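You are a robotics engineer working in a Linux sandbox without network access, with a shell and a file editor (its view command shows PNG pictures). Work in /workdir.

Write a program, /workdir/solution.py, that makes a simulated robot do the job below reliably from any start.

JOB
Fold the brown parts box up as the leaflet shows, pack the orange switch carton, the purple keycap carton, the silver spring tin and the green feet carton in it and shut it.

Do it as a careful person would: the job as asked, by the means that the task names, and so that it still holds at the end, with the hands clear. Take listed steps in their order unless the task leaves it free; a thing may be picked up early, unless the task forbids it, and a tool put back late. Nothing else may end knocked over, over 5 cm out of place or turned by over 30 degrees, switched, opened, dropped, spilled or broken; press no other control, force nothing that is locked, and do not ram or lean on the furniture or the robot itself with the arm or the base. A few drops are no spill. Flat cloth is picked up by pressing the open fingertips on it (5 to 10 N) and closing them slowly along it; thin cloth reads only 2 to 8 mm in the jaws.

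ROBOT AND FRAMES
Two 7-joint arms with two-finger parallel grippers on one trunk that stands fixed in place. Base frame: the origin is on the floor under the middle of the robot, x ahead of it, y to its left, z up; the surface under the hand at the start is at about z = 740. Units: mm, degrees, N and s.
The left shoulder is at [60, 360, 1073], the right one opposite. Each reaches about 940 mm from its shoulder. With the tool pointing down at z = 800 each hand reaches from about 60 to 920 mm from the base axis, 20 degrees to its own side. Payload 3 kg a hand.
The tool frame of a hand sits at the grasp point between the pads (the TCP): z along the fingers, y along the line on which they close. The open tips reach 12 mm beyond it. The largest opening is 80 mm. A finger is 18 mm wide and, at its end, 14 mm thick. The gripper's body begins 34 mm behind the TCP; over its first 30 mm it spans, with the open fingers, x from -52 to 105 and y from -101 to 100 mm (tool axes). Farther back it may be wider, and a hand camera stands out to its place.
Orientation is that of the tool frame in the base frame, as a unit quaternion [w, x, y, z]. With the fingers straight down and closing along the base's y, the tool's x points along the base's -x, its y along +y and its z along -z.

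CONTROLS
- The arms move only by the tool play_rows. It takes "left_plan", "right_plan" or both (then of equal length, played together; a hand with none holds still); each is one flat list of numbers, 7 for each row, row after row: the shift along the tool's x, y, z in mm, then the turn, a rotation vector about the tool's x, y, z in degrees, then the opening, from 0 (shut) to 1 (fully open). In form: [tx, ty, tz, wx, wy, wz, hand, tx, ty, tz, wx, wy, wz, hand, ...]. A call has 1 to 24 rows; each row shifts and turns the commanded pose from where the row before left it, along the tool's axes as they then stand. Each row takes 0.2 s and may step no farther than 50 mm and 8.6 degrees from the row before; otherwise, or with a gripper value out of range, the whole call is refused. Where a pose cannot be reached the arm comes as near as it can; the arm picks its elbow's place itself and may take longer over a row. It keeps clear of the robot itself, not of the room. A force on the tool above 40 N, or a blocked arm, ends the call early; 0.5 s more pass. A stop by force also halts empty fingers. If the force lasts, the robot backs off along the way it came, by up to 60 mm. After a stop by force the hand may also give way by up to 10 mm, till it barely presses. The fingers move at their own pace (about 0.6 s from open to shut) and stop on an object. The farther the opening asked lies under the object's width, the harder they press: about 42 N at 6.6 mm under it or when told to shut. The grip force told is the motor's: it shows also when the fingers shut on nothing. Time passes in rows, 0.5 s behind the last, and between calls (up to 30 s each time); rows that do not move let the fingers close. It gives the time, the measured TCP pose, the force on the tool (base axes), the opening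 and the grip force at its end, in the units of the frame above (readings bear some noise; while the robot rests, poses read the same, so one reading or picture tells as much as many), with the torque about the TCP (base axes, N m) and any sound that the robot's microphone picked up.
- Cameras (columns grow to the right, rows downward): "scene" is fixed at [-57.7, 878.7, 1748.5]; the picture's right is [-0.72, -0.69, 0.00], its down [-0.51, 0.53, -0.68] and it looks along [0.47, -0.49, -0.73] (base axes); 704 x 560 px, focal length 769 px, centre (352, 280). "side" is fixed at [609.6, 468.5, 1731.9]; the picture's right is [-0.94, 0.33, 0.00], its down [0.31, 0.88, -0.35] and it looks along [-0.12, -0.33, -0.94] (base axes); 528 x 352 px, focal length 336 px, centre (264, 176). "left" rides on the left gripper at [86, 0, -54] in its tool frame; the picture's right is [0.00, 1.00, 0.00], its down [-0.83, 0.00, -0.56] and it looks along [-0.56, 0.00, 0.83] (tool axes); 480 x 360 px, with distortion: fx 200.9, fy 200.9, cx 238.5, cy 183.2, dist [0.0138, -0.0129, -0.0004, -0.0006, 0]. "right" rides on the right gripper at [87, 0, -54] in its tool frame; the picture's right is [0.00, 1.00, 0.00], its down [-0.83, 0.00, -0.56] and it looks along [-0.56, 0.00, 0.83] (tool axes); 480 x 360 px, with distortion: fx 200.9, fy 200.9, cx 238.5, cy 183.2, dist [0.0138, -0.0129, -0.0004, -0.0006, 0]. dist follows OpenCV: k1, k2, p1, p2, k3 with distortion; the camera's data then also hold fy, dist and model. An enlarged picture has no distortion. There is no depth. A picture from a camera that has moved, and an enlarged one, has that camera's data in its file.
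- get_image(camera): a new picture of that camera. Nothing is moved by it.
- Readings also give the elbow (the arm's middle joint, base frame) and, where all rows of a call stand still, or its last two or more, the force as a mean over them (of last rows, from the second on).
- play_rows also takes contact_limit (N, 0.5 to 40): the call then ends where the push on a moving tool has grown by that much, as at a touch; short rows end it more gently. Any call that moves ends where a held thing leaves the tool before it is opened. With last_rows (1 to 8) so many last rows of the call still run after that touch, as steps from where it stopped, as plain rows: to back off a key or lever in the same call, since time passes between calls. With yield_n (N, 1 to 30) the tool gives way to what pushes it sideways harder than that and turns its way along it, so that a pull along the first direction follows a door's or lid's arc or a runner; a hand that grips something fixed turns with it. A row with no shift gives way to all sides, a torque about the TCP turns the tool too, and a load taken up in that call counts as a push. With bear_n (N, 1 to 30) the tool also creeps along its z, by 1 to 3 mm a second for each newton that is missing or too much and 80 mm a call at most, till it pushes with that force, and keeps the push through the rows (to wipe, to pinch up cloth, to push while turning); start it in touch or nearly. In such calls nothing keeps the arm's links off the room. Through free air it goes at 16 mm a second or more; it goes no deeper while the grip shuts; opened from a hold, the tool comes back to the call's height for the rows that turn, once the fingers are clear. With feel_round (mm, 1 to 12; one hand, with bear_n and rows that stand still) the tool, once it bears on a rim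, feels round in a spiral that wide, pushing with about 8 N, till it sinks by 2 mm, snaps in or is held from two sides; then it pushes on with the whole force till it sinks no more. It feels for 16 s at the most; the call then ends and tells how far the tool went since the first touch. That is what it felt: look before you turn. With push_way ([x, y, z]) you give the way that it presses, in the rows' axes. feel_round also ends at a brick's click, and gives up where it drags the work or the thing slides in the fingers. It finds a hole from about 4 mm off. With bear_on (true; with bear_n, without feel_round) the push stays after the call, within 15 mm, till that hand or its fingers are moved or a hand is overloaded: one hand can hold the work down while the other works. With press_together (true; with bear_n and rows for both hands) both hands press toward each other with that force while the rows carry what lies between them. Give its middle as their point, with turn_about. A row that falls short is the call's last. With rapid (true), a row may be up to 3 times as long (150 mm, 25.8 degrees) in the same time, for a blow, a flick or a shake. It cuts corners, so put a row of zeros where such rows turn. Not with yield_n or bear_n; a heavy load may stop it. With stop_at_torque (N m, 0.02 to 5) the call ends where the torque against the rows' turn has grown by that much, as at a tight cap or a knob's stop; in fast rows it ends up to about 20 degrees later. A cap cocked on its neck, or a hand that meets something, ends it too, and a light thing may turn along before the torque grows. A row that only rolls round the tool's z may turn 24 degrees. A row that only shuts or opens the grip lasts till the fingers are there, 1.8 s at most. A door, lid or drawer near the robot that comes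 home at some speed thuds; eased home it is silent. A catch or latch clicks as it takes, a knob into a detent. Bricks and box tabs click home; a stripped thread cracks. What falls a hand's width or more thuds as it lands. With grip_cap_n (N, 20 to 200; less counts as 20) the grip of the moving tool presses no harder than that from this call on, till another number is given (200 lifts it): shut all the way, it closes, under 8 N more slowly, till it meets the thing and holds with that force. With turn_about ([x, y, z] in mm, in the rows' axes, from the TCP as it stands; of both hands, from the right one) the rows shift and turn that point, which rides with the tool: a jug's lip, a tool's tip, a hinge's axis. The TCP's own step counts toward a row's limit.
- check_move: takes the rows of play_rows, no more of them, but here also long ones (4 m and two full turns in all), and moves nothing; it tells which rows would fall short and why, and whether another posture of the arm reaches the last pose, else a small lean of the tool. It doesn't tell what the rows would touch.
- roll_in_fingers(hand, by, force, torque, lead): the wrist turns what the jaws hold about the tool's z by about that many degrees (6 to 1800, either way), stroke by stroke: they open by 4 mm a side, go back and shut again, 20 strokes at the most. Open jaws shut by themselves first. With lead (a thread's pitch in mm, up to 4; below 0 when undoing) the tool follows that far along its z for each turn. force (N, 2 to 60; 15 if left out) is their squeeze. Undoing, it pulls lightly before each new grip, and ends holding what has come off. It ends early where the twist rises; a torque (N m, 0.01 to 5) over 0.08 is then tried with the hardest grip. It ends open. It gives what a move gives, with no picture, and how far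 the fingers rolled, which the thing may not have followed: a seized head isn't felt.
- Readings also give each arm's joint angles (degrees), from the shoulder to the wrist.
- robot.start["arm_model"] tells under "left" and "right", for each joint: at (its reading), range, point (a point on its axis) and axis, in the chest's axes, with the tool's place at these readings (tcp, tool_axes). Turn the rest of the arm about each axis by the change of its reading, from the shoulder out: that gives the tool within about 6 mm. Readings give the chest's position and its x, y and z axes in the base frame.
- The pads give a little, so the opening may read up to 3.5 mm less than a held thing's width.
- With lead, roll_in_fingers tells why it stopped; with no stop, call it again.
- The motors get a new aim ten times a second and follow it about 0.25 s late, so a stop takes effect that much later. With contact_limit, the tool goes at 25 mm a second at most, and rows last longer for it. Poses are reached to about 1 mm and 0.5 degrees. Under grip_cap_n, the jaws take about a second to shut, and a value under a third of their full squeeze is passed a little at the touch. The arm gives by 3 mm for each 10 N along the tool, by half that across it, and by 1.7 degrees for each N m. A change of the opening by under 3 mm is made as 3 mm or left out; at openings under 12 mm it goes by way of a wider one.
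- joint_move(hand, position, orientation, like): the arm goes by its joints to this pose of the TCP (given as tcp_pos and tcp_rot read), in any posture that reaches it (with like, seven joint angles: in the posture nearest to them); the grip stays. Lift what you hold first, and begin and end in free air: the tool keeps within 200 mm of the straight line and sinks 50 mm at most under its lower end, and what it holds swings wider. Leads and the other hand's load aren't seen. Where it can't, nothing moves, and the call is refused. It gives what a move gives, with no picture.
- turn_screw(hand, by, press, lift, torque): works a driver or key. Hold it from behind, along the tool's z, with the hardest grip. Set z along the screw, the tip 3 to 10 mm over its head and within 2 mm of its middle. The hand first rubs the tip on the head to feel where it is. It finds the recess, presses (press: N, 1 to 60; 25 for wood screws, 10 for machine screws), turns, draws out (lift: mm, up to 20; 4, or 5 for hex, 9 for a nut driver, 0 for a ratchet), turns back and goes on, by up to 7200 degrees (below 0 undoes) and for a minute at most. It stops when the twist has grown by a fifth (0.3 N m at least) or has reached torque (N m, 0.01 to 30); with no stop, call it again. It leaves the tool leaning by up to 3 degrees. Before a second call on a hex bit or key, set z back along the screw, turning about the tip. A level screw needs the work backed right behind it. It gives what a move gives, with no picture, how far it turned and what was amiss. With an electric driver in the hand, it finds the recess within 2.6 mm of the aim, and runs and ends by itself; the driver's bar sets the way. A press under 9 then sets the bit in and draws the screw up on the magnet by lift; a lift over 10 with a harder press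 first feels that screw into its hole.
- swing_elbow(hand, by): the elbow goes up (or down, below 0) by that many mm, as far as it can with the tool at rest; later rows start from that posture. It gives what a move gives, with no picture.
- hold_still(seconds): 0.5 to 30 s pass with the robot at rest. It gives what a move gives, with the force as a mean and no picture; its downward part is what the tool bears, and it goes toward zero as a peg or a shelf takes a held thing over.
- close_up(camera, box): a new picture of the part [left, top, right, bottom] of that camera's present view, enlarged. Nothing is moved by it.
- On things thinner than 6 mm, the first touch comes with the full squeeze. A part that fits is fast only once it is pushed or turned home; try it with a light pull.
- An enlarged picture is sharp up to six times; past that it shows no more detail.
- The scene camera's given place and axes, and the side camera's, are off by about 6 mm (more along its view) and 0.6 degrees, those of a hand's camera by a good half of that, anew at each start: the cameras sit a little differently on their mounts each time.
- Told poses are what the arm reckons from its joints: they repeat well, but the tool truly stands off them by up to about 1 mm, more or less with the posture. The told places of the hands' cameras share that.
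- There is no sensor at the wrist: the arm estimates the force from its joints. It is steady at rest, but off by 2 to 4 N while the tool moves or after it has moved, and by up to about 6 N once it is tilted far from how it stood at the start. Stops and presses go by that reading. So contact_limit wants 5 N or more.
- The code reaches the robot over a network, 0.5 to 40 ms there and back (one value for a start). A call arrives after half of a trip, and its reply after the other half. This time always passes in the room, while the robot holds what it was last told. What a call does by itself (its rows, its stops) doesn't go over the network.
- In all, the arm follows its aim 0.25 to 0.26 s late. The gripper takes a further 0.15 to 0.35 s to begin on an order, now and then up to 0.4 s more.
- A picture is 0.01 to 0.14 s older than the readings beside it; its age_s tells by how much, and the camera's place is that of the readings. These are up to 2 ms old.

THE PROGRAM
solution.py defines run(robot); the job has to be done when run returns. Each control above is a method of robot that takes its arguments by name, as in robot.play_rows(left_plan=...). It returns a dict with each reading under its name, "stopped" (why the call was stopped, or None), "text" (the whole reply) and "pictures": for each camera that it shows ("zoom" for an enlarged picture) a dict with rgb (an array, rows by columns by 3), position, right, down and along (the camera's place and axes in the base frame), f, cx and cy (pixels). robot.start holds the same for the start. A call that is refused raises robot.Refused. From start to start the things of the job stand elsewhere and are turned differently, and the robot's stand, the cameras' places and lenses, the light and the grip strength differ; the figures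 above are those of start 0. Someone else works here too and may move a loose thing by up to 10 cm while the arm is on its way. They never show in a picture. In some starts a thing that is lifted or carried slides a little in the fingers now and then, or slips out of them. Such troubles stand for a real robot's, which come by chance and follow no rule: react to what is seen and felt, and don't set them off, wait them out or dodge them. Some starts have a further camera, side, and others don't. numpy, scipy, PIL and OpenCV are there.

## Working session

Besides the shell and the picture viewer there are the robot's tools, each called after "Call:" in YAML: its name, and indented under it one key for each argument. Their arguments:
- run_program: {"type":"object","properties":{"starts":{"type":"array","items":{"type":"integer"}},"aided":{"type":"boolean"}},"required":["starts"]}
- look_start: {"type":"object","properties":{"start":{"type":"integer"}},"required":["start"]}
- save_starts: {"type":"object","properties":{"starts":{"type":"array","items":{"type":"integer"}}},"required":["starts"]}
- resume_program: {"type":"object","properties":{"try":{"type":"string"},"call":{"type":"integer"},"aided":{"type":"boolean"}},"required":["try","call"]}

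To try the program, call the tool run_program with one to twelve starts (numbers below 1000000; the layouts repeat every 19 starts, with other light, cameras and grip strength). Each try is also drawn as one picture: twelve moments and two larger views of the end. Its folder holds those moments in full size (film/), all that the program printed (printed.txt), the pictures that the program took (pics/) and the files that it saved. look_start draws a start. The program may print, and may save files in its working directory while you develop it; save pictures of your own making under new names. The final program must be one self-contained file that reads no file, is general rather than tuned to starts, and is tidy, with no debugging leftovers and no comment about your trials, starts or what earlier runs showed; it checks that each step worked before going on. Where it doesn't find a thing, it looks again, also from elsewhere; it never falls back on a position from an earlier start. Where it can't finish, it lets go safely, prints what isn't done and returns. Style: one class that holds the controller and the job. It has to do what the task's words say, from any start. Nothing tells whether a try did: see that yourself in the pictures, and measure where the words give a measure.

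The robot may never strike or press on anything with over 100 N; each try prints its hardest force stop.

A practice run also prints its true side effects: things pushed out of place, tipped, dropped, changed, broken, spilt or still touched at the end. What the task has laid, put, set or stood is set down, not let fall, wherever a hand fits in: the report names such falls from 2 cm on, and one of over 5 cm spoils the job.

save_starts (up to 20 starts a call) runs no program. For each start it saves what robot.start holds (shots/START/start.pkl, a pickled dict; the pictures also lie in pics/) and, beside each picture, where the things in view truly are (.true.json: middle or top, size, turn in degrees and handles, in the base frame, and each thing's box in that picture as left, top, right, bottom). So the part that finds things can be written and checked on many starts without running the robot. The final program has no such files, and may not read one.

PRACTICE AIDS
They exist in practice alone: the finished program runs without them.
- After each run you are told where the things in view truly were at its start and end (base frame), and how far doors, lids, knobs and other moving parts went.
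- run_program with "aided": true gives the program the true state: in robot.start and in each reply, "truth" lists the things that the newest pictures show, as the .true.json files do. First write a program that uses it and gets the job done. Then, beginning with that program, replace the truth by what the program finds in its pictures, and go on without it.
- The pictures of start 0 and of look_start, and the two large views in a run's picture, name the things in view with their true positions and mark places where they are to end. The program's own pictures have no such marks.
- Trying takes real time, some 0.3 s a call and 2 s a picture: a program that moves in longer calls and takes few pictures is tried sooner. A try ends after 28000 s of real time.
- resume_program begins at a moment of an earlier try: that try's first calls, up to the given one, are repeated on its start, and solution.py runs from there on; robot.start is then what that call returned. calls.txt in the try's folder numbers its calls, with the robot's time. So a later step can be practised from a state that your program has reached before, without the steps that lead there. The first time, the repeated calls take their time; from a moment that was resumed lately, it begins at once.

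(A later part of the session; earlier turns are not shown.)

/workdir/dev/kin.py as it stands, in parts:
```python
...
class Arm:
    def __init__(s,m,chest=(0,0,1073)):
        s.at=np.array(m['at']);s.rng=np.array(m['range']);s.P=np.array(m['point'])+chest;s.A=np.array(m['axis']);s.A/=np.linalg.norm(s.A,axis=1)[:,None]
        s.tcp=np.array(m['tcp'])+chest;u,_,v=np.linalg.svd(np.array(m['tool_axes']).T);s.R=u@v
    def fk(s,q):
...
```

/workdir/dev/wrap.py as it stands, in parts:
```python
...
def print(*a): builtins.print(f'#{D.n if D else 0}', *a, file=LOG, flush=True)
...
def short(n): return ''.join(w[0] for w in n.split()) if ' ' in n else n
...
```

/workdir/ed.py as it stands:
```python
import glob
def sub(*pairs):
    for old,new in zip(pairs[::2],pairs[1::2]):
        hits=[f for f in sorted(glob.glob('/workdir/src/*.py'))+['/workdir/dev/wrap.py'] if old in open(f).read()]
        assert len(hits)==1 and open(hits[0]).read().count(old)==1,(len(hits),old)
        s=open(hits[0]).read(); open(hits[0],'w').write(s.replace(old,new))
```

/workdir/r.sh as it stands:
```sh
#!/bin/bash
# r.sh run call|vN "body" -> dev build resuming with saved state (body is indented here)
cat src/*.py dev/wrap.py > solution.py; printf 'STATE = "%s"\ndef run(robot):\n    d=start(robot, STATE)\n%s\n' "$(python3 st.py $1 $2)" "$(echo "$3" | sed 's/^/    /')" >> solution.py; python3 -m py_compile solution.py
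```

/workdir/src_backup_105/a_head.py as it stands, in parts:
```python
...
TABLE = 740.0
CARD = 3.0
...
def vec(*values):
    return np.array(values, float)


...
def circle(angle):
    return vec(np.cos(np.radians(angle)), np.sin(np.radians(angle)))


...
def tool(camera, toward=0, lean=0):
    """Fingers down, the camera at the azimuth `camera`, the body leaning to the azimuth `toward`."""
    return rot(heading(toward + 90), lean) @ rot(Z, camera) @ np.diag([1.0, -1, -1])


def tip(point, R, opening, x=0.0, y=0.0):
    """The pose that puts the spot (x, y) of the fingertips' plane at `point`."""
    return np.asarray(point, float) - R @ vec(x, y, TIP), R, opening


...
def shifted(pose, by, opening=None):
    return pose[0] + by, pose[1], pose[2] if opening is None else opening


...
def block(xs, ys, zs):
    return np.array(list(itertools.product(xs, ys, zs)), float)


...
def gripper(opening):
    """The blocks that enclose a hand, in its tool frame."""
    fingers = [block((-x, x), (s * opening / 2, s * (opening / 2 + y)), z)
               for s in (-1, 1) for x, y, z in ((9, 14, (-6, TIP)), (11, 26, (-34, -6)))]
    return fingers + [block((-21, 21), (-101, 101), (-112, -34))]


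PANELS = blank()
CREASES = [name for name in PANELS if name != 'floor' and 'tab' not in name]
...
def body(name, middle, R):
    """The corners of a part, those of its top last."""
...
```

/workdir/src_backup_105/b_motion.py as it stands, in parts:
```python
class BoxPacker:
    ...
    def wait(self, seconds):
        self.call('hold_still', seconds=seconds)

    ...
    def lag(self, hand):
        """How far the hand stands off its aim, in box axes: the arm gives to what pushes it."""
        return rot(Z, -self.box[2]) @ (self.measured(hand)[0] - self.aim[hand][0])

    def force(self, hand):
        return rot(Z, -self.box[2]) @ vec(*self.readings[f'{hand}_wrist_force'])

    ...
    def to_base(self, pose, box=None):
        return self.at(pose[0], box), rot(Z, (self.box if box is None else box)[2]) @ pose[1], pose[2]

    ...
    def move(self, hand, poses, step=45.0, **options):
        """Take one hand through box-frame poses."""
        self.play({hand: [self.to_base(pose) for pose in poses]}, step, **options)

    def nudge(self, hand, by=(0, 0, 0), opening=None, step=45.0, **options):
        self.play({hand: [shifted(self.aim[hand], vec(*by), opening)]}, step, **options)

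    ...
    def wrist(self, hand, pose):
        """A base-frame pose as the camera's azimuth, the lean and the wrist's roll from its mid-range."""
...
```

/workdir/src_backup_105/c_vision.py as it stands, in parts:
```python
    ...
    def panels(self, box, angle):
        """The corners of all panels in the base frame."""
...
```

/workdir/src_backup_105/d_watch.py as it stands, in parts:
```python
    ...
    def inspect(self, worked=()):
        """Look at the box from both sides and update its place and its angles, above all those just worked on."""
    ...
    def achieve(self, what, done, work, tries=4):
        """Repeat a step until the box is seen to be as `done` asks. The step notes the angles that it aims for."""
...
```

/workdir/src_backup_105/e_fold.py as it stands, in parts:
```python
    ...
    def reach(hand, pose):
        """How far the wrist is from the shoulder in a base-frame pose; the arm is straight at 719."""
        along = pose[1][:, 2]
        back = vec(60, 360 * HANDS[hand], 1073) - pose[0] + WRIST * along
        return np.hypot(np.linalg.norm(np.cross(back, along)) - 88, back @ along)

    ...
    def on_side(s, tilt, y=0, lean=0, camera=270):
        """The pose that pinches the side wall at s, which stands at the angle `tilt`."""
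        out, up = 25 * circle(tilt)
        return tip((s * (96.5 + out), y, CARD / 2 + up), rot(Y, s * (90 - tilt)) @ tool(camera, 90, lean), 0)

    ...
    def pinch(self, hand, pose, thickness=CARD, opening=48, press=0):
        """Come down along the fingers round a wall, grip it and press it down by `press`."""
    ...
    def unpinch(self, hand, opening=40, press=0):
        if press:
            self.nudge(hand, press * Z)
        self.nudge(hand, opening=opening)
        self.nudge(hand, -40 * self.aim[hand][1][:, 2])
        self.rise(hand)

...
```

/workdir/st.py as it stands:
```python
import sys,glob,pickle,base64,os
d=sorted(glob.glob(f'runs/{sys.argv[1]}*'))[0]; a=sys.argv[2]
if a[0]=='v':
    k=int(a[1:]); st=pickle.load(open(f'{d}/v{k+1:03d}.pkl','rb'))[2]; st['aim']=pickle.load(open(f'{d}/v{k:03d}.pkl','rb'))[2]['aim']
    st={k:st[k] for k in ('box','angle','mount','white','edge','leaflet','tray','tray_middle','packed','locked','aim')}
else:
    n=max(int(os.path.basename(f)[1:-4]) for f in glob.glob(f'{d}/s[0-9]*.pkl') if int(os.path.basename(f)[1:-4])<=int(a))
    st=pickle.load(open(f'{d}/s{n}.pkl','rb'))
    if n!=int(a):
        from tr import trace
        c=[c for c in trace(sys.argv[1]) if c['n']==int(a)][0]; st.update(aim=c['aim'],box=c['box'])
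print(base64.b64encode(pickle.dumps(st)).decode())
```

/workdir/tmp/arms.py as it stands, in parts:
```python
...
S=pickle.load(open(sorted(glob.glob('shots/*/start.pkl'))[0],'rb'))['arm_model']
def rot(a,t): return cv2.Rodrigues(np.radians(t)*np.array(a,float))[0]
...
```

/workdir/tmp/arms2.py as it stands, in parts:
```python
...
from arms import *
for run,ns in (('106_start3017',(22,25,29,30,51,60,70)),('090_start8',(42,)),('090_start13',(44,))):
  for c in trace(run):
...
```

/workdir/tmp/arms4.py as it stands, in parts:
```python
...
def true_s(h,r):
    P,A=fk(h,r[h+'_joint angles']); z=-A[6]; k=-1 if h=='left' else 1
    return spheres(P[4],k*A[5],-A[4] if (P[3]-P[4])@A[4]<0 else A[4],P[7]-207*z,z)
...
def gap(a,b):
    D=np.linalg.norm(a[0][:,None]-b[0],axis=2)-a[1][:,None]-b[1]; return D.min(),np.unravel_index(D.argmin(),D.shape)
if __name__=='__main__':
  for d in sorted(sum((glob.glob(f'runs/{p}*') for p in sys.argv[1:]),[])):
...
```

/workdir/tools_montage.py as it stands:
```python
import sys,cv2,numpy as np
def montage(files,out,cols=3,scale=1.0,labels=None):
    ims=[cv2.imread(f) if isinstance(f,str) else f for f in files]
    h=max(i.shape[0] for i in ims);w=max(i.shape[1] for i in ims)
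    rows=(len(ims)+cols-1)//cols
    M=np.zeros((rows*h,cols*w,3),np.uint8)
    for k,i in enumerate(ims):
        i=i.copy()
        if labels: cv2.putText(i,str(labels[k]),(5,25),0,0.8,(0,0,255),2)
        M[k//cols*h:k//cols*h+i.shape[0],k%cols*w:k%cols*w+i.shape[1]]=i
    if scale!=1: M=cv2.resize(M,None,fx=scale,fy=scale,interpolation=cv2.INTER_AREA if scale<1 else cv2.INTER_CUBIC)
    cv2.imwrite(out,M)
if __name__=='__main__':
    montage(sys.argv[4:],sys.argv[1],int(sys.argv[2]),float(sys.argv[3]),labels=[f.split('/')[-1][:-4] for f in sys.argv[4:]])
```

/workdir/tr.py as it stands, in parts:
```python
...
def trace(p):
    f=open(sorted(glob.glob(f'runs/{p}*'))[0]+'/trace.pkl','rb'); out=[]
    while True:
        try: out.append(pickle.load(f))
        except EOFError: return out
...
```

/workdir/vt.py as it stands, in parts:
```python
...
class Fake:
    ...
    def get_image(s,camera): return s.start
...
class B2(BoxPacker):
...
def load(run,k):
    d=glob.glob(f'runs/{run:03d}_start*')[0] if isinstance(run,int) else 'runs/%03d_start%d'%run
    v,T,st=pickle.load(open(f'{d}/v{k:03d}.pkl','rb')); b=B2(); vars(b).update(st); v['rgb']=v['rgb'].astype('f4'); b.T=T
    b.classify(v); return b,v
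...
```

```bash
cd /workdir; cat > tmp/ik.py <<'E'
import sys; sys.path.insert(0,'tmp')
from arms4 import *
from scipy.optimize import least_squares
def fkR(h,q):
    m=S[h]; R=np.eye(3); t=np.zeros(3)
    for p,a,q0,qq in zip(m['point'],m['axis'],m['at'],q):
        p=np.array(p); Q=rot(a,qq-q0); t=t+R@(p-Q@p); R=R@Q
    return R@m['tcp']+t+[0,0,1073],R@np.array(m['tool_axes']).T
def ik(h,p,R,like,q0):
    lo,hi=np.array(S[h]['range']).T
    def res(q):
        a,B=fkR(h,q); return np.r_[a-p,3*np.degrees(Rotation.from_matrix(R.T@B).as_rotvec()),0.02*(q-like)]
    return least_squares(res,np.clip(q0,lo+1,hi-1),bounds=(lo,hi)).x
def nominal(h,q):
    p,R=fkR(h,q); side=1 if h=='left' else -1; f=p-310*R[:,2]
    return p,R,-side*np.degrees(np.arctan2(f[1]-360*side,f[0]-60))
if __name__=='__main__':
  for run,ns in (('106_start3017',(30,60)),('104_start2010',(33,39)),('104_start1009',(30,)),('104_start2008',(33,)),('104_start2012',(111,132,175,269,287,308,328))):
    for c in trace(run):
      if c['n'] in ns:
        r=dict(c['reply']); s=f"{run[9:]} {c['n']} true {gap(true_s('left',r),true_s('right',r))[0]:.0f}"
        for d in (0,20,40,60):
            rr=dict(r)
            for h in('left','right'):
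                q=np.array(r[h+'_joint angles']); p,R,sw=nominal(h,q)
                rr[h+'_joint angles']=ik(h,p,R,np.array([sw-d/2,10,d,115,-d,60,q[6]]),q)
            s+=f" | {d}: {gap(true_s('left',rr),true_s('right',rr))[0]:.0f}"
            if d==40: t=' '.join(str(np.round(rr[h+'_joint angles']).astype(int).tolist()).replace(', ',' ') for h in('left','right'))
        print(s,t)
E
PYTHONPATH=$PYTHONPATH:. python3 tmp/ik.py
```

```text
3017 30 true -1 | 0: 59 | 20: 78 | 40: 97 | 60: 115 [3 33 33 152 10 -15 -56] [5 43 28 112 -31 35 -21]
3017 60 true 74 | 0: 96 | 20: 76 | 40: 69 | 60: 72 [-7 47 38 117 -14 33 -101] [27 31 23 135 -52 21 23]
2010 33 true 12 | 0: -52 | 20: -34 | 40: -15 | 60: 2 [33 28 14 137 108 5 -139] [0 41 34 115 -36 36 -15]
2010 39 true 7 | 0: -50 | 20: -37 | 40: -20 | 60: -3 [33 27 14 137 108 5 -139] [-2 40 37 116 -30 39 -19]
1009 30 true 5 | 0: 3 | 20: 38 | 40: 77 | 60: 115 [-44 34 40 145 -5 13 -98] [26 70 28 60 -29 57 -1]
2008 33 true 12 | 0: 22 | 20: 37 | 40: 74 | 60: 113 [-53 28 43 156 -2 12 -113] [29 55 27 84 -28 47 18]
2012 111 true 26 | 0: 28 | 20: 59 | 40: 104 | 60: 150 [-43 29 42 148 -20 12 -73] [23 52 27 101 -24 22 -30]
2012 132 true 8 | 0: 33 | 20: 78 | 40: 130 | 60: 185 [-27 19 31 153 -15 10 -17] [18 42 26 114 -20 20 54]
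2012 175 true 14 | 0: 23 | 20: 62 | 40: 107 | 60: 153 [-38 26 36 148 -13 11 8] [20 51 28 92 -26 39 -27]
2012 269 true 1 | 0: 15 | 20: 53 | 40: 92 | 60: 129 [-21 39 28 117 -31 31 29] [15 62 29 80 -21 35 -46]
2012 287 true 6 | 0: 10 | 20: 37 | 40: 72 | 60: 106 [-30 45 37 117 -23 27 -71] [19 65 29 75 -23 37 -43]
2012 308 true 7 | 0: 30 | 20: 58 | 40: 93 | 60: 128 [-26 45 33 117 -18 25 -75] [18 60 25 79 -28 46 51]
2012 328 true 5 | 0: -8 | 20: 27 | 40: 67 | 60: 106 [-23 45 32 118 -19 23 -71] [12 62 32 80 -25 37 -43]
```

```bash
cd /workdir; cat > tmp/pinc.py <<'E'
from vt import *
b=B2(); b.box=vec(0,0,0)
ang={n:0. for n in CREASES}; ang.update({'left side':80,'right side':84,'left front ear':85,'left back ear':85,'right front ear':85,'right back ear':85})
P=dict(zip(PANELS,b.panels(b.box,ang)))
def pts(s): return np.vstack([np.linspace(a,c,15) for a,c in itertools.combinations(s,2)])
box=np.vstack([pts(s) for n,s in P.items() if n not in('front wall','wall top','inner wall') and 'tab' not in n])-TABLE*Z
cr=PANELS['front wall'][1]; g=BoxPacker.on_side(1,88,lean=20)
def blocks(o): return gripper(o)+[block((-21,110),(-20,20),(-90,-42)),block((-55,55),(-55,55),(-300,-108))]
def dist(pose,Q):
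    L=(Q-pose[0])@pose[1]
    return min(np.linalg.norm(np.maximum(0,np.maximum(B.min(0)-L,L-B.max(0))),axis=1).min() for B in blocks(pose[2]))
for x,y in((-60,-142),(-70,-145),(-40,-142)):
  for az in (210,225,240,255):
    for lean in (10,18):
        pose=tip((x,y,CARD+8.5*circle(lean)[1]),tool(az,az,lean),0); d1=d2=1e9
        for a in range(0,66,8):
            R=rot(X,a); d1=min(d1,dist(pose,cr+(box-cr)@R.T))
            H=np.vstack([pts(B) for B in blocks(0)])@(R@g[1]).T+cr+R@(g[0]-cr); d2=min(d2,dist(pose,H))
        print(x,y,az,lean,'box %.0f hand %.0f reach %.0f roll %.0f'%(d1,d2,BoxPacker.reach('left',b.to_base(pose,(490,200,-90))),b.wrist('left',b.to_base(pose,(490,200,-90)))[2]))
E
PYTHONPATH=$PYTHONPATH:. python3 tmp/pinc.py
```

```text
-60 -142 210 10 box 0 hand 11 reach 226 roll -4
-60 -142 210 18 box 0 hand 29 reach 218 roll -12
-60 -142 225 10 box 0 hand 0 reach 223 roll 14
-60 -142 225 18 box 0 hand 16 reach 214 roll 8
-60 -142 240 10 box 9 hand 0 reach 221 roll 32
-60 -142 240 18 box 16 hand 6 reach 212 roll 29
-60 -142 255 10 box 21 hand 0 reach 221 roll 50
-60 -142 255 18 box 24 hand 3 reach 212 roll 51
-70 -145 210 10 box 0 hand 21 reach 222 roll -6
-70 -145 210 18 box 0 hand 39 reach 214 roll -14
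-70 -145 225 10 box 2 hand 10 reach 218 roll 12
-70 -145 225 18 box 8 hand 25 reach 210 roll 5
-70 -145 240 10 box 16 hand 6 reach 217 roll 30
-70 -145 240 18 box 22 hand 16 reach 208 roll 26
-70 -145 255 10 box 26 hand 8 reach 216 roll 48
-70 -145 255 18 box 29 hand 13 reach 208 roll 49
-40 -142 210 10 box 0 hand 0 reach 231 roll 0
-40 -142 210 18 box 0 hand 12 reach 222 roll -7
-40 -142 225 10 box 0 hand 0 reach 229 roll 18
-40 -142 225 18 box 0 hand 2 reach 219 roll 13
-40 -142 240 10 box 1 hand 0 reach 227 roll 36
-40 -142 240 18 box 7 hand 0 reach 217 roll 34
-40 -142 255 10 box 18 hand 0 reach 227 roll 54
-40 -142 255 18 box 21 hand 0 reach 217 roll 56
```

```bash
cd /workdir
python3 - <<'E'
from ed import sub
sub('''        """Tip the box over its front crease for a while, so that the front wall stands up a little after."""
        pose = self.on_side(1, 88, lean=20)
        crease = PANELS['front wall'][1]
        way = [(crease + rot(X, a) @ (pose[0] - crease), rot(X, a) @ pose[1], 0) for a in np.linspace(0, 59, 13)]
''','''        """Tip the box over its front crease for a while, so that the front wall stands up a little after.

        The hand bears down on that crease: the table's friction then keeps the box from turning in the fingers.
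        """
        pose = self.on_side(1, 88, y=-30, lean=25)
        crease = PANELS['front wall'][1]
        way = [(crease + rot(X, a) @ (pose[0] - crease) - np.interp(a, (5, 25), (0, 4)) * Z, rot(X, a) @ pose[1], 0)
               for a in np.linspace(0, 59, 13)]
''')
E
./r.sh 106_start3018 188 "d.achieve('start the front wall', lambda: d.angle['front wall'] > 22, d.start_front_wall)
print(d.angle)"
```

```text
(no output)
```

Call:
resume_program:
  try: "106_start3018"
  call: 188
  aided: true

```text
start 3018: the program ran to its end; ended at 420 s after 48 calls; force stops 0; side effects: none; picture: runs/107_start3018/film.png
truly, at the start (base frame, mm): brown parts box middle [435.0, 203.0, 741.0], turned -80.0 degrees; orange switch carton middle [447.0, -159.0, 754.0], turned 101.0 degrees; brown parts box inside top [436.0, 204.0, 743.0], turned -80.0 degrees; purple keycap carton middle [508.0, -54.0, 753.0], turned 94.0 degrees; silver spring tin middle [522.0, -153.0, 753.0], turned 98.0 degrees; green feet carton middle [432.0, -60.0, 753.0], turned 104.0 degrees; brown parts box left lid wing middle [584.0, 340.0, 741.0], turned to 0.0 degrees (shut 90.0, open 0.0); brown parts box left back ear middle [499.0, 337.0, 741.0], turned to 0.0 degrees (shut 90.0, open 0.0); brown parts box lid middle [600.0, 231.0, 741.0], turned to -0.0 degrees (shut 90.0, open 0.0); brown parts box back wall middle [520.0, 218.0, 741.0], turned to -0.0 degrees (shut 90.0, open 0.0); brown parts box lid flap middle [675.0, 244.0, 741.0], turned to 0.0 degrees (shut 90.0, open 0.0); brown parts box left side middle [415.0, 323.0, 741.0], turned to 0.0 degrees (shut 90.0, open 0.0); brown parts box right lid wing middle [621.0, 123.0, 741.0], turned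 to 0.0 degrees (shut 90.0, open 0.0); brown parts box right back ear middle [539.0, 98.0, 741.0], turned to 0.0 degrees (shut 90.0, open 0.0); brown parts box left front ear middle [328.0, 308.0, 741.0], turned to -0.0 degrees (shut 90.0, open 0.0); brown parts box front wall middle [350.0, 189.0, 741.0], turned to -0.0 degrees (shut 90.0, open 0.0)
truly, at the end (base frame, mm): brown parts box middle [489.0, 204.0, 742.0], turned -90.0 degrees; orange switch carton middle [447.0, -159.0, 754.0], turned 101.0 degrees; brown parts box inside top [491.0, 204.0, 743.0], turned -90.0 degrees; purple keycap carton middle [508.0, -54.0, 753.0], turned 94.0 degrees; silver spring tin middle [522.0, -153.0, 753.0], turned 98.0 degrees; green feet carton middle [432.0, -60.0, 753.0], turned 104.0 degrees; brown parts box left side middle [488.0, 306.0, 766.0], turned to 76.6 degrees (shut 90.0, open 0.0); brown parts box right side middle [490.0, 104.0, 766.0], turned to 83.1 degrees (shut 90.0, open 0.0); brown parts box left back ear middle [549.0, 280.0, 772.0], turned to 84.9 degrees (shut 90.0, open 0.0); brown parts box right back ear middle [550.0, 132.0, 769.0], turned to 85.3 degrees (shut 90.0, open 0.0); brown parts box left front ear middle [427.0, 277.0, 772.0], turned to 84.3 degrees (shut 90.0, open 0.0); brown parts box right front ear middle [429.0, 133.0, 769.0], turned to 84.8 degrees (shut 90.0, open 0.0); blue order tray middle [478.0, -109.0, 746.0], turned 98.0 degrees; brown parts box left lid wing middle [658.0, 315.0, 742.0], turned to 0.5 degrees (shut 90.0, open 0.0); brown parts box right lid wing middle [660.0, 95.0, 742.0], turned to 0.2 degrees (shut 90.0, open 0.0); brown parts box back wall middle [575.0, 204.0, 742.0], turned to -0.0 degrees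 (shut 90.0, open 0.0)
truly, parts that move: brown parts box left lid wing turns from 90 (shut) to 0 (open) degrees: 0 at the start, 0 to 0.5 on the way, 0.5 at the end; brown parts box left back ear turns from 90 (shut) to 0 (open) degrees: 0 at the start, -10.7 to 145.3 on the way, 84.9 at the end; brown parts box lid turns from 90 (shut) to 0 (open) degrees: -0 at the start, -0 to -0 on the way, 0 at the end; brown parts box back wall turns from 90 (shut) to 0 (open) degrees: -0 at the start, -1.1 to 2 on the way, -0 at the end; brown parts box lid flap turns from 90 (shut) to 0 (open) degrees: 0 at the start, 0 to 0 on the way, 0 at the end; brown parts box left side turns from 90 (shut) to 0 (open) degrees: 0 at the start, 0 to 139.7 on the way, 76.6 at the end; brown parts box right lid wing turns from 90 (shut) to 0 (open) degrees: 0 at the start, 0 to 0.2 on the way, 0.2 at the end; brown parts box right back ear turns from 90 (shut) to 0 (open) degrees: 0 at the start, -11.7 to 145.1 on the way, 85.3 at the end
```

```bash
cd /workdir; cut -c1-330 runs/107_start3018/log.txt; python3 tr.py 107_start3018 1 42 | grep -v "settle\|look\|hover\|rise"; for n in 16 32 48; do python3 -c "
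import pickle; print(pickle.load(open('runs/107_start3018/s$n.pkl','rb'))['angle']['front wall'])"; done; ls runs/107_start3018/film
```

```text
#16 v4 stfw [490,202,-90]  ls=77 lfe=84 lbe=85 rs=83 rfe=85 rbe=85
#32 v8 stfw [489,203,-90]  fw=2/15
#48 v12 stfw [488,204,-90]  fw=14/30
#48 {'front wall': np.float64(29.5885598028658), 'wall top': 0.0, 'inner wall': 0.0, 'back wall': 0.0, 'lid': 0.0, 'lid flap': 0.0, 'left side': np.float64(78.6442886084418), 'left front ear': np.float64(84.74363185803513), 'left back ear': np.float64(84.62491126484825), 'left lid wing': 0.0, 'right side': np.float64(85.54010962
#4 pinch r3 [97 -30 26] lag[-0.1 0.2 0.4] w47.8 F[1 -0 2]
#5 pinch r1 [97 -30 26] lag[-0 -0.1 0.1] w2.6 F[1 -0 2]
#6 start_front_wall r12 [97 -67 37] lag[-0.1 -0.3 1.4] w2.9 F[-1 1 4]
#7 wait hold_still
#8 start_front_wall r12 [97 -30 26] lag[-0.6 -0.1 2.5] w2.9 F[0 -1 3]
#9 unpinch r1 [97 -30 26] lag[0.4 -0.6 0.5] w39.8 F[1 -0 1]
#10 unpinch r1 [99 -13 63] lag[0.2 -0.7 0.3] w39.8 F[-1 -1 -0]
#20 pinch r3 [97 -30 26] lag[-0.7 -0.3 0.4] w47.8 F[1 2 -0]
#21 pinch r1 [97 -30 26] lag[-0.5 -0.4 0.2] w2.6 F[1 2 -1]
#22 start_front_wall r12 [97 -67 37] lag[-0.3 -0.4 2.6] w2.9 F[-0 3 5]
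#23 wait hold_still
#24 start_front_wall r12 [97 -30 26] lag[-1 -1 2] w2.9 F[-0 -2 5]
#25 unpinch r1 [97 -30 26] lag[0.1 -0.4 0.8] w39.8 F[0 0 1]
#26 unpinch r1 [99 -13 63] lag[0 -0.9 0.4] w39.8 F[-2 -1 -0]
#36 pinch r3 [97 -30 26] lag[-0 -0.3 0.1] w47.8 F[2 -0 1]
#37 pinch r1 [97 -30 26] lag[0.2 -0.2 0.1] w2.6 F[2 -0 1]
#38 start_front_wall r12 [97 -67 37] lag[-0.3 0.4 4.4] w2.6 F[4 2 13]
#39 wait hold_still
#40 start_front_wall r12 [97 -30 26] lag[-0.2 -0.1 1.9] w2.9 F[1 -2 2]
#41 unpinch r1 [97 -30 26] lag[-0.2 0 0.4] w39.8 F[0 -2 0]
#42 unpinch r1 [99 -13 63] lag[-0.2 -0.8 0.6] w39.8 F[0 -0 1]
3.029446885312796
15.052852020569063
29.5885598028658
00_0s.png
01_24s.png
02_42s.png
03_69s.png
04_90s.png
05_117s.png
06_139s.png
07_177s.png
08_216s.png
09_277s.png
10_337s.png
11_420s.png
```

```bash
cd /workdir; cat > tmp/body.txt <<'E'
d.untouched = False
Y0, LEAN, A0, A1, PRESS = -30, 25, 5, 25, 4
pose = d.on_side(1, 88, y=Y0, lean=LEAN); crease = PANELS['front wall'][1]
way = [(crease + rot(X, a) @ (pose[0] - crease) - np.interp(a, (A0, A1), (0, PRESS)) * Z, rot(X, a) @ pose[1], 0) for a in range(0, 61, 5)]
d.pinch('right', pose); print('grip', d.readings['right_grip_force'])
def say(a):
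    T = {x['name'].replace('brown parts box ', ''): x for c in ('left', 'scene') for x in d.robot.get_image(camera=c).get('truth', [])}
    b = T.get('brown parts box', {})
    print(a, b.get('centre'), b.get('tilt'), *[f"{short(n)}={T[n]['now']:.0f}" for n in ('front wall', 'wall top', 'inner wall', 'right side') if n in T], d.lag('right'), d.force('right'), np.round(d.readings['right_ft_torque'], 2).tolist())
say(0)
for k in range(1, 13):
    d.move('right', way[k:k + 1], 20); say(5 * k)
for k in range(4):
    d.nudge('right', -2 * Z); say('down')
E
./r.sh 106_start3018 188 "$(cat tmp/body.txt)"
```

```text
(no output)
```

Call:
resume_program:
  try: "106_start3018"
  call: 188
  aided: true

```text
start 3018: the program ran to its end; ended at 353 s after 53 calls; force stops 0; side effects: parts box right side is still touched; picture: runs/108_start3018/film.png
truly, at the start (base frame, mm): brown parts box middle [435.0, 203.0, 741.0], turned -80.0 degrees; orange switch carton middle [447.0, -159.0, 754.0], turned 101.0 degrees; brown parts box inside top [436.0, 204.0, 743.0], turned -80.0 degrees; purple keycap carton middle [508.0, -54.0, 753.0], turned 94.0 degrees; silver spring tin middle [522.0, -153.0, 753.0], turned 98.0 degrees; green feet carton middle [432.0, -60.0, 753.0], turned 104.0 degrees; brown parts box left lid wing middle [584.0, 340.0, 741.0], turned to 0.0 degrees (shut 90.0, open 0.0); brown parts box left back ear middle [499.0, 337.0, 741.0], turned to 0.0 degrees (shut 90.0, open 0.0); brown parts box lid middle [600.0, 231.0, 741.0], turned to -0.0 degrees (shut 90.0, open 0.0); brown parts box back wall middle [520.0, 218.0, 741.0], turned to -0.0 degrees (shut 90.0, open 0.0); brown parts box lid flap middle [675.0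, 244.0, 741.0], turned to 0.0 degrees (shut 90.0, open 0.0); brown parts box left side middle [415.0, 323.0, 741.0], turned to 0.0 degrees (shut 90.0, open 0.0); brown parts box right lid wing middle [621.0, 123.0, 741.0], turned to 0.0 degrees (shut 90.0, open 0.0); brown parts box right back ear middle [539.0, 98.0, 741.0], turned to 0.0 degrees (shut 90.0, open 0.0); brown parts box left front ear middle [328.0, 308.0, 741.0], turned to -0.0 degrees (shut 90.0, open 0.0); brown parts box front wall middle [350.0, 189.0, 741.0], turned to -0.0 degrees (shut 90.0, open 0.0)
truly, at the end (base frame, mm): brown parts box middle [447.0, 202.0, 752.0], turned -89.0 degrees; orange switch carton middle [447.0, -159.0, 754.0], turned 101.0 degrees; brown parts box inside top [448.0, 202.0, 754.0], turned -89.0 degrees; purple keycap carton middle [508.0, -54.0, 753.0], turned 94.0 degrees; silver spring tin middle [522.0, -153.0, 753.0], turned 98.0 degrees; green feet carton middle [432.0, -60.0, 753.0], turned 104.0 degrees; brown parts box right side middle [445.0, 104.0, 777.0], turned to 88.7 degrees (shut 90.0, open 0.0); brown parts box right front ear middle [384.0, 132.0, 766.0], turned to 84.9 degrees (shut 90.0, open 0.0); brown parts box right back ear middle [504.0, 133.0, 788.0], turned to 85.4 degrees (shut 90.0, open 0.0); brown parts box front wall middle [362.0, 200.0, 741.0], turned to 10.1 degrees (shut 90.0, open 0.0); brown parts box wall top middle [334.0, 199.0, 742.0], turned to 1.4 degrees (shut 90.0, open 0.0); brown parts box inner wall middle [307.0, 198.0, 743.0], turned to 1.4 degrees (shut 90.0, open 0.0); brown parts box back wall middle [532.0, 204.0, 767.0], turned to -1.0 degrees (shut 90.0, open 0.0); brown parts box left front ear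 middle [380.0, 274.0, 772.0], turned to 84.7 degrees (shut 90.0, open 0.0); brown parts box left back ear middle [499.0, 278.0, 793.0], turned to 85.2 degrees (shut 90.0, open 0.0); brown parts box right lid wing middle [617.0, 96.0, 780.0], turned to 0.2 degrees (shut 90.0, open 0.0)
truly, parts that move: brown parts box left lid wing turns from 90 (shut) to 0 (open) degrees: 0 at the start, 0 to 0.2 on the way, 0.2 at the end; brown parts box left back ear turns from 90 (shut) to 0 (open) degrees: 0 at the start, 0 to 85.2 on the way, 85.2 at the end; brown parts box lid turns from 90 (shut) to 0 (open) degrees: -0 at the start, -0 to -0 on the way, -0 at the end; brown parts box back wall turns from 90 (shut) to 0 (open) degrees: -0 at the start, -1 to -0 on the way, -1 at the end; brown parts box lid flap turns from 90 (shut) to 0 (open) degrees: 0 at the start, 0 to 0 on the way, 0 at the end; brown parts box left side turns from 90 (shut) to 0 (open) degrees: 0 at the start, 0 to 76.6 on the way, 76.6 at the end; brown parts box right lid wing turns from 90 (shut) to 0 (open) degrees: 0 at the start, 0 to 0.2 on the way, 0.2 at the end; brown parts box right back ear turns from 90 (shut) to 0 (open) degrees: 0 at the start, 0 to 85.4 on the way, 85.4 at the end
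```

```bash
cd /workdir; cut -c1-200 runs/108_start3018/log.txt
```

```text
#3 grip 21.5
#3 0 [492.0, 201.0, 742.0] 0 fw=0 wt=-0 iw=-0 rs=88 [ 0.4 -0.1 -0.3] [0.1 0.  2.8] [-0.07, -0.15, -0.45]
#4 5 [492.0, 201.0, 748.0] 5 fw=3 wt=1 iw=1 rs=88 [0.2 0.6 1. ] [0.2 0.4 1.8] [0.17, 0.08, -0.47]
#5 10 [491.0, 201.0, 752.0] 9 fw=9 wt=1 iw=1 rs=88 [0.1 0.5 0.7] [0.5 1.1 2.2] [0.3, 0.35, -0.4]
#6 15 [488.0, 201.0, 756.0] 13 fw=12 wt=1 iw=1 rs=88 [-0.2 -0.1  1. ] [1.4 0.3 1.7] [0.29, 0.19, -0.38]
#7 20 [485.0, 201.0, 757.0] 13 fw=12 wt=1 iw=1 rs=88 [-0.   0.3  0.6] [-0.7 -0.   2.1] [0.03, 0.09, -0.37]
#8 25 [481.0, 201.0, 759.0] 15 fw=13 wt=1 iw=1 rs=88 [ 0.2 -0.3  1.2] [0.8 1.1 2.8] [0.28, 0.19, -0.23]
#9 30 [477.0, 202.0, 761.0] 16 fw=13 wt=2 iw=1 rs=88 [-0.5 -0.1  1. ] [0.8 1.2 1.6] [0.35, 0.21, -0.28]
#10 35 [473.0, 201.0, 762.0] 17 fw=13 wt=3 iw=1 rs=88 [0.2 0.3 0.6] [0.4 0.6 2.1] [0.18, -0.02, -0.17]
#11 40 [468.0, 202.0, 763.0] 17 fw=13 wt=3 iw=1 rs=88 [-0.1  0.5  0.7] [-0.1  1.6  1.5] [0.26, 0.17, -0.27]
#12 45 [464.0, 202.0, 765.0] 18 fw=14 wt=3 iw=2 rs=88 [-0.1 -0.3  1.2] [-2.   1.   2.6] [0.2, 0.36, -0.32]
#13 50 [459.0, 201.0, 763.0] 17 fw=12 wt=3 iw=2 rs=88 [0.2 0.4 0.5] [-0.4 -0.2  1.3] [0.22, -0.01, -0.05]
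#14 55 [455.0, 201.0, 764.0] 18 fw=13 wt=3 iw=2 rs=88 [0.2 0.1 1.5] [0.4 2.9 1.6] [0.18, 0.23, 0.06]
#15 60 [449.0, 202.0, 762.0] 16 fw=12 wt=3 iw=1 rs=89 [-0.2 -0.1  0.8] [1.3 3.3 3.3] [0.32, 0.37, 0.08]
#16 down [449.0, 202.0, 760.0] 16 fw=13 wt=2 iw=1 rs=89 [-0.2  0.1  1.3] [-0.3  3.   4. ] [0.17, 0.36, -0.02]
#17 down [449.0, 202.0, 758.0] 15 fw=14 wt=2 iw=1 rs=89 [-0.   0.3  1. ] [-0.7  2.2  3.5] [0.16, 0.23, 0.02]
#18 down [449.0, 202.0, 756.0] 13 fw=13 wt=1 iw=1 rs=89 [-0.2  1.1  2. ] [1.6 2.8 6.1] [0.24, 0.32, 0.1]
#19 down [447.0, 202.0, 752.0] 10 fw=10 wt=1 iw=1 rs=89 [-0.2  0.6  2.2] [2.  2.3 6.7] [0.25, 0.33, 0.06]
```

```bash
cd /workdir; python3 - <<'E'
s=open('tmp/body.txt').read()
s=s.replace("Y0, LEAN, A0, A1, PRESS = -30, 25, 5, 25, 4","Y0, LEAN, A0, A1, PRESS = -44, 30, 5, 15, 4").replace("lean=LEAN);","lean=LEAN); pose = shifted(pose, 7 * Z);")
s=s.replace("""for k in range(4):
    d.nudge('right', -2 * Z); say('down')""","""d.wait(8)
for k in range(10, -1, -2):
    d.move('right', way[k:k + 1], 20); say(5 * k)
d.unpinch('right'); d.angle['front wall'] = 30; d.inspect(['front wall']); print(d.angle['front wall'])""").replace(", np.round(d.readings['right_ft_torque'], 2).tolist()","")
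open('tmp/body.txt','w').write(s)
E
./r.sh 106_start3018 188 "$(cat tmp/body.txt)"
```

```text
(no output)
```

Call:
resume_program:
  try: "106_start3018"
  call: 188
  aided: true

```text
start 3018: the program ran to its end; ended at 373 s after 68 calls; force stops 0; side effects: none; picture: runs/109_start3018/film.png
truly, at the start (base frame, mm): brown parts box middle [435.0, 203.0, 741.0], turned -80.0 degrees; orange switch carton middle [447.0, -159.0, 754.0], turned 101.0 degrees; brown parts box inside top [436.0, 204.0, 743.0], turned -80.0 degrees; purple keycap carton middle [508.0, -54.0, 753.0], turned 94.0 degrees; silver spring tin middle [522.0, -153.0, 753.0], turned 98.0 degrees; green feet carton middle [432.0, -60.0, 753.0], turned 104.0 degrees; brown parts box left lid wing middle [584.0, 340.0, 741.0], turned to 0.0 degrees (shut 90.0, open 0.0); brown parts box left back ear middle [499.0, 337.0, 741.0], turned to 0.0 degrees (shut 90.0, open 0.0); brown parts box lid middle [600.0, 231.0, 741.0], turned to -0.0 degrees (shut 90.0, open 0.0); brown parts box back wall middle [520.0, 218.0, 741.0], turned to -0.0 degrees (shut 90.0, open 0.0); brown parts box lid flap middle [675.0, 244.0, 741.0], turned to 0.0 degrees (shut 90.0, open 0.0); brown parts box left side middle [415.0, 323.0, 741.0], turned to 0.0 degrees (shut 90.0, open 0.0); brown parts box right lid wing middle [621.0, 123.0, 741.0], turned to 0.0 degrees (shut 90.0, open 0.0); brown parts box right back ear middle [539.0, 98.0, 741.0], turned to 0.0 degrees (shut 90.0, open 0.0); brown parts box left front ear middle [328.0, 308.0, 741.0], turned to -0.0 degrees (shut 90.0, open 0.0); brown parts box front wall middle [350.0, 189.0, 741.0], turned to -0.0 degrees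 (shut 90.0, open 0.0)
truly, at the end (base frame, mm): brown parts box middle [491.0, 202.0, 742.0], turned -90.0 degrees; orange switch carton middle [447.0, -159.0, 754.0], turned 101.0 degrees; brown parts box inside top [493.0, 202.0, 743.0], turned -90.0 degrees; purple keycap carton middle [508.0, -54.0, 753.0], turned 94.0 degrees; silver spring tin middle [522.0, -153.0, 753.0], turned 98.0 degrees; green feet carton middle [432.0, -60.0, 753.0], turned 104.0 degrees; brown parts box left side middle [491.0, 304.0, 766.0], turned to 76.6 degrees (shut 90.0, open 0.0); brown parts box right side middle [492.0, 102.0, 766.0], turned to 83.1 degrees (shut 90.0, open 0.0); brown parts box left back ear middle [551.0, 277.0, 772.0], turned to 85.2 degrees (shut 90.0, open 0.0); brown parts box right back ear middle [552.0, 130.0, 769.0], turned to 85.4 degrees (shut 90.0, open 0.0); brown parts box left front ear middle [430.0, 275.0, 772.0], turned to 84.4 degrees (shut 90.0, open 0.0); brown parts box right front ear middle [431.0, 131.0, 769.0], turned to 84.8 degrees (shut 90.0, open 0.0); blue order tray middle [478.0, -109.0, 746.0], turned 98.0 degrees; brown parts box left lid wing middle [661.0, 312.0, 742.0], turned to 0.3 degrees (shut 90.0, open 0.0); brown parts box right lid wing middle [662.0, 92.0, 742.0], turned to 0.2 degrees (shut 90.0, open 0.0); brown parts box back wall middle [577.0, 202.0, 742.0], turned to -0.1 degrees (shut 90.0, open 0.0)
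truly, parts that move: brown parts box left lid wing turns from 90 (shut) to 0 (open) degrees: 0 at the start, 0 to 0.3 on the way, 0.3 at the end; brown parts box left back ear turns from 90 (shut) to 0 (open) degrees: 0 at the start, 0 to 85.2 on the way, 85.2 at the end; brown parts box lid turns from 90 (shut) to 0 (open) degrees: -0 at the start, -0 to -0 on the way, -0 at the end; brown parts box back wall turns from 90 (shut) to 0 (open) degrees: -0 at the start, -1.3 to 2.6 on the way, -0.1 at the end; brown parts box lid flap turns from 90 (shut) to 0 (open) degrees: 0 at the start, 0 to 0 on the way, 0 at the end; brown parts box left side turns from 90 (shut) to 0 (open) degrees: 0 at the start, 0 to 76.6 on the way, 76.6 at the end; brown parts box right lid wing turns from 90 (shut) to 0 (open) degrees: 0 at the start, 0 to 0.2 on the way, 0.2 at the end; brown parts box right back ear turns from 90 (shut) to 0 (open) degrees: 0 at the start, 0 to 85.4 on the way, 85.4 at the end
```

```bash
cd /workdir; cut -c1-200 runs/109_start3018/log.txt
```

```text
#3 grip 21.0
#3 0 [492.0, 201.0, 741.0] 0 fw=0 wt=-0 iw=-0 rs=88 [-0.1  0.1  0. ] [0.8 0.8 3. ]
#4 5 [492.0, 201.0, 746.0] 4 fw=4 wt=0 iw=0 rs=88 [-0.   0.8 -0.2] [1.9 2.1 1.6]
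#5 10 [489.0, 202.0, 751.0] 9 fw=9 wt=0 iw=0 rs=87 [-0.3 -0.6  1.7] [-0.6  0.5  2.6]
#6 15 [488.0, 202.0, 754.0] 11 fw=11 wt=0 iw=0 rs=88 [-0.7  0.8  3. ] [0.3 1.4 7.6]
#7 20 [486.0, 202.0, 757.0] 14 fw=14 wt=0 iw=0 rs=88 [-0.7  0.8  2.6] [-0.   3.1  4.3]
#8 25 [482.0, 202.0, 758.0] 16 fw=16 wt=0 iw=0 rs=88 [-0.4  0.6  1.9] [0.3 2.5 3.9]
#9 30 [479.0, 203.0, 761.0] 19 fw=19 wt=0 iw=0 rs=88 [-1.3  0.9  2.2] [1.1 3.6 4.9]
#10 35 [476.0, 203.0, 765.0] 22 fw=22 wt=0 iw=0 rs=88 [-1.1  1.2  2.9] [1.2 2.9 4.6]
#11 40 [474.0, 203.0, 769.0] 26 fw=26 wt=0 iw=0 rs=88 [-1.4  0.9  3.9] [-1.8  4.7  8.7]
#12 45 [471.0, 203.0, 772.0] 30 fw=30 wt=0 iw=0 rs=88 [-1.2  1.2  4.6] [-0.5  3.6  9.5]
#13 50 [468.0, 204.0, 775.0] 33 fw=33 wt=0 iw=0 rs=88 [-1.7  1.2  5.8] [-0.3  2.9 11. ]
#14 55 [465.0, 204.0, 779.0] 37 fw=38 wt=0 iw=0 rs=88 [-1.8  1.4  6.9] [ 2.   3.5 16.9]
#15 60 [461.0, 203.0, 783.0] 43 fw=43 wt=0 iw=0 rs=88 [-2.1  0.7  8. ] [ 0.7  1.3 22. ]
#17 50 [467.0, 204.0, 776.0] 34 fw=34 wt=0 iw=0 rs=88 [-1.6 -0.1  4.2] [-1.3 -0.1  8.1]
#18 40 [472.0, 203.0, 766.0] 24 fw=24 wt=0 iw=0 rs=88 [-1.5  0.1  2.2] [ 0.3 -1.8  6.4]
#19 30 [475.0, 202.0, 756.0] 13 fw=22 wt=0 iw=0 rs=88 [-0.7 -0.8 -0.2] [ 0.3 -0.8 -0.1]
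#20 20 [478.0, 202.0, 746.0] 3 fw=22 wt=0 iw=0 rs=87 [-0.5 -0.1 -0.1] [ 1.3 -1.6  0.4]
#21 10 [483.0, 203.0, 744.0] 3 fw=22 wt=0 iw=0 rs=88 [-1.2  0.3  1. ] [-0.1 -1.6  4.2]
#22 0 [491.0, 202.0, 743.0] 2 fw=22 wt=0 iw=0 rs=88 [-1.1 -0.5  0.6] [ 0.2 -1.8  1.7]
#30 v2 insp [491,202,-90]  ls=77 lfe=84 lbe=85 rs=83 rfe=85 rbe=85
#30 22.256401182659918
```

```bash
cd /workdir; python3 - <<'E'
from ed import sub
sub('''        The hand bears down on that crease: the table's friction then keeps the box from turning in the fingers.
        """
        pose = self.on_side(1, 88, y=-30, lean=25)
        crease = PANELS['front wall'][1]
        way = [(crease + rot(X, a) @ (pose[0] - crease) - np.interp(a, (5, 25), (0, 4)) * Z, rot(X, a) @ pose[1], 0)
               for a in np.linspace(0, 59, 13)]
        self.pinch('right', pose)
        self.angle['front wall'] = 30
        self.move('right', way[1:], 20)
        self.wait(8)
        self.move('right', way[-2::-1], 20)
''','''        The hand bears down over that crease and drags it on, so the box rolls over even if it turns in the fingers.
        """
        grip = shifted(self.on_side(1, 88, y=-44, lean=30), 7 * Z)
        crease = PANELS['front wall'][1]

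        def tipped(angle, push=1):
            by = np.interp(angle, (30, 59), (0, 14)) * Y + np.interp(angle, (3, 15, 45, 59), (0, 6, 6, 3)) * Z
            return crease + rot(X, angle) @ (grip[0] - crease) - push * by, rot(X, angle) @ grip[1], 0

        self.pinch('right', grip)
        self.angle['front wall'] = 30
        self.move('right', [tipped(angle) for angle in np.linspace(5, 59, 12)])
        self.wait(8)
        self.move('right', [tipped(angle, 0) for angle in np.linspace(54, 0, 10)])
''')
E
cat > tmp/body.txt <<'E'
wait = d.wait
def say(t):
    T = {x['name'].replace('brown parts box ', ''): x for c in ('left', 'scene') for x in d.robot.get_image(camera=c).get('truth', [])}
    b = T.get('brown parts box', {})
    print(d.readings['right_grip_force'], b.get('centre'), b.get('tilt'), *[f"{short(n)}={T[n]['now']:.0f}" for n in ('front wall', 'wall top', 'inner wall', 'right side') if n in T], d.lag('right'), d.force('right'))
    wait(t)
d.wait = say
d.achieve('start the front wall', lambda: d.angle['front wall'] > 22, d.start_front_wall); print(d.angle['front wall'])
d.wait = wait
d.achieve('lock the front wall', lambda: d.locked, d.lock_front_wall)
E
./r.sh 106_start3018 188 "$(cat tmp/body.txt)"; cat > tmp/g.py <<'E'
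from tr import *
import os
for d in sorted(glob.glob('runs/10[46]_*')+glob.glob('runs/097_*')):
    t=[c for c in trace(d[5:]) if c['who'][0]=='start_front_wall']
    print(d[5:],t[0]['n']-6,t[0]['reply']['right_grip_force'],end=' | ')
E
PYTHONPATH=$PYTHONPATH:. python3 tmp/g.py
```

```text
097_start111 187 34.2 | 097_start131 187 27.3 | 097_start135 187 23.3 | 097_start164 187 35.1 | 097_start184 187 32.0 | 097_start19 189 35.1 | 097_start193 190 43.0 | 097_start39 187 40.6 | 097_start64 187 44.9 | 097_start90 187 21.9 | 104_start1009 187 28.9 | 104_start2005 188 27.9 | 104_start2006 187 36.4 | 104_start2007 190 32.7 | 104_start2008 187 45.0 | 104_start2009 187 28.9 | 104_start2010 187 29.5 | 104_start2011 187 22.2 | 104_start2012 187 33.8 | 104_start2013 214 23.4 | 106_start3017 212 41.5 | 106_start3018 188 20.7 | 
```

Call:
resume_program:
  try: "106_start3018"
  call: 188
  aided: true

```text
start 3018: the program crashed; ended at 338 s after 2 calls; force stops 0; side effects: none; picture: runs/110_start3018/film.png
truly, at the start (base frame, mm): brown parts box middle [435.0, 203.0, 741.0], turned -80.0 degrees; orange switch carton middle [447.0, -159.0, 754.0], turned 101.0 degrees; brown parts box inside top [436.0, 204.0, 743.0], turned -80.0 degrees; purple keycap carton middle [508.0, -54.0, 753.0], turned 94.0 degrees; silver spring tin middle [522.0, -153.0, 753.0], turned 98.0 degrees; green feet carton middle [432.0, -60.0, 753.0], turned 104.0 degrees; brown parts box left lid wing middle [584.0, 340.0, 741.0], turned to 0.0 degrees (shut 90.0, open 0.0); brown parts box left back ear middle [499.0, 337.0, 741.0], turned to 0.0 degrees (shut 90.0, open 0.0); brown parts box lid middle [600.0, 231.0, 741.0], turned to -0.0 degrees (shut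 90.0, open 0.0); brown parts box back wall middle [520.0, 218.0, 741.0], turned to -0.0 degrees (shut 90.0, open 0.0); brown parts box lid flap middle [675.0, 244.0, 741.0], turned to 0.0 degrees (shut 90.0, open 0.0); brown parts box left side middle [415.0, 323.0, 741.0], turned to 0.0 degrees (shut 90.0, open 0.0); brown parts box right lid wing middle [621.0, 123.0, 741.0], turned to 0.0 degrees (shut 90.0, open 0.0); brown parts box right back ear middle [539.0, 98.0, 741.0], turned to 0.0 degrees (shut 90.0, open 0.0); brown parts box left front ear middle [328.0, 308.0, 741.0], turned to -0.0 degrees (shut 90.0, open 0.0); brown parts box front wall middle [350.0, 189.0, 741.0], turned to -0.0 degrees (shut 90.0, open 0.0)
truly, at the end (base frame, mm): brown parts box middle [492.0, 201.0, 742.0], turned -90.0 degrees; orange switch carton middle [447.0, -159.0, 754.0], turned 101.0 degrees; brown parts box inside top [493.0, 201.0, 743.0], turned -90.0 degrees; purple keycap carton middle [508.0, -54.0, 753.0], turned 94.0 degrees; silver spring tin middle [522.0, -153.0, 753.0], turned 98.0 degrees; green feet carton middle [432.0, -60.0, 753.0], turned 104.0 degrees; brown parts box right side middle [492.0, 101.0, 766.0], turned to 83.0 degrees (shut 90.0, open 0.0); brown parts box right front ear middle [431.0, 130.0, 769.0], turned to 84.9 degrees (shut 90.0, open 0.0); brown parts box right back ear middle [552.0, 128.0, 769.0], turned to 85.4 degrees (shut 90.0, open 0.0); brown parts box front wall middle [405.0, 201.0, 742.0], turned to 0.0 degrees (shut 90.0, open 0.0); brown parts box wall top middle [378.0, 201.0, 742.0], turned to -0.0 degrees (shut 90.0, open 0.0); brown parts box back wall middle [578.0, 201.0, 742.0], turned to -0.0 degrees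 (shut 90.0, open 0.0); brown parts box inner wall middle [350.0, 201.0, 742.0], turned to -0.0 degrees (shut 90.0, open 0.0); brown parts box left front ear middle [431.0, 275.0, 772.0], turned to 85.0 degrees (shut 90.0, open 0.0); brown parts box left back ear middle [552.0, 276.0, 772.0], turned to 85.2 degrees (shut 90.0, open 0.0); brown parts box right lid wing middle [662.0, 91.0, 742.0], turned to 0.2 degrees (shut 90.0, open 0.0)
truly, parts that move: brown parts box left lid wing turns from 90 (shut) to 0 (open) degrees: 0 at the start, 0 to 0.2 on the way, 0.2 at the end; brown parts box left back ear turns from 90 (shut) to 0 (open) degrees: 0 at the start, 0 to 85.2 on the way, 85.2 at the end; brown parts box lid turns from 90 (shut) to 0 (open) degrees: -0 at the start, -0 to -0 on the way, -0 at the end; brown parts box back wall turns from 90 (shut) to 0 (open) degrees: -0 at the start, -0 to -0 on the way, -0 at the end; brown parts box lid flap turns from 90 (shut) to 0 (open) degrees: 0 at the start, 0 to 0 on the way, 0 at the end; brown parts box left side turns from 90 (shut) to 0 (open) degrees: 0 at the start, 0 to 76.6 on the way, 76.6 at the end; brown parts box right lid wing turns from 90 (shut) to 0 (open) degrees: 0 at the start, 0 to 0.2 on the way, 0.2 at the end; brown parts box right back ear turns from 90 (shut) to 0 (open) degrees: 0 at the start, 0 to 85.4 on the way, 85.4 at the end
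Traceback (most recent call last):
  File "solution.py", line 1623, in run
    d.achieve('start the front wall', lambda: d.angle['front wall'] > 22, d.start_front_wall); print(d.angle['front wall'])
    ~~~~~~~~~^^^^^^^^^^^^^^^^^^^^^^^^^^^^^^^^^^^^^^^^^^^^^^^^^^^^^^^^^^^^^^^^^^^^^^^^^^^^^^^^
  File "solution.py", line 1491, in achieve
    s.step = what; super().achieve(what, *a, **k)
                   ~~~~~~~~~~~~~~~^^^^^^^^^^^^^^^
  File "solution.py", line 790, in achieve
    work()
    ~~~~^^
  File "solution.py", line 1074, in start_front_wall
    self.pinch('right', grip)
    ~~~~~~~~~~^^^^^^^^^^^^^^^
  File "solution.py", line 1538, in pinch
    try: super().pinch(hand, *a, **k)
         ~~~~~~~~~~~~~^^^^^^^^^^^^^^^
  File "solution.py", line 857, in pinch
    self.approach(hand, back)
    ~~~~~~~~~~~~~^^^^^^^^^^^^
  File "solution.py", line 1533, in approach
    try: super().approach(hand, *a, **k)
         ~~~~~~~~~~~~~~~~^^^^^^^^^^^^^^^
  File "solution.py", line 778, in approach
    box, _, (found, sought) = self.fit_box([self.photograph(which) for which in HANDS], (2, 2, 0.7))
                                            ~~~~~~~~~~~~~~~^^^^^^^
  File "solution.py", line 1515, in photograph
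    pickle.dump((keep, s.T, s.state()), open(f'v{s.k:03d}.pkl', 'wb'))
    ~~~~~~~~~~~^^^^^^^^^^^^^^^^^^^^^^^^^^^^^^^^^^^^^^^^^^^^^^^^^^^^^^^
AttributeError: Can't get local object 'run.<locals>.say'
```

```bash
cd /workdir; cut -c1-200 runs/110_start3018/log.txt; python3 tr.py 110_start3018 4 12
```

```text
(no output)
```

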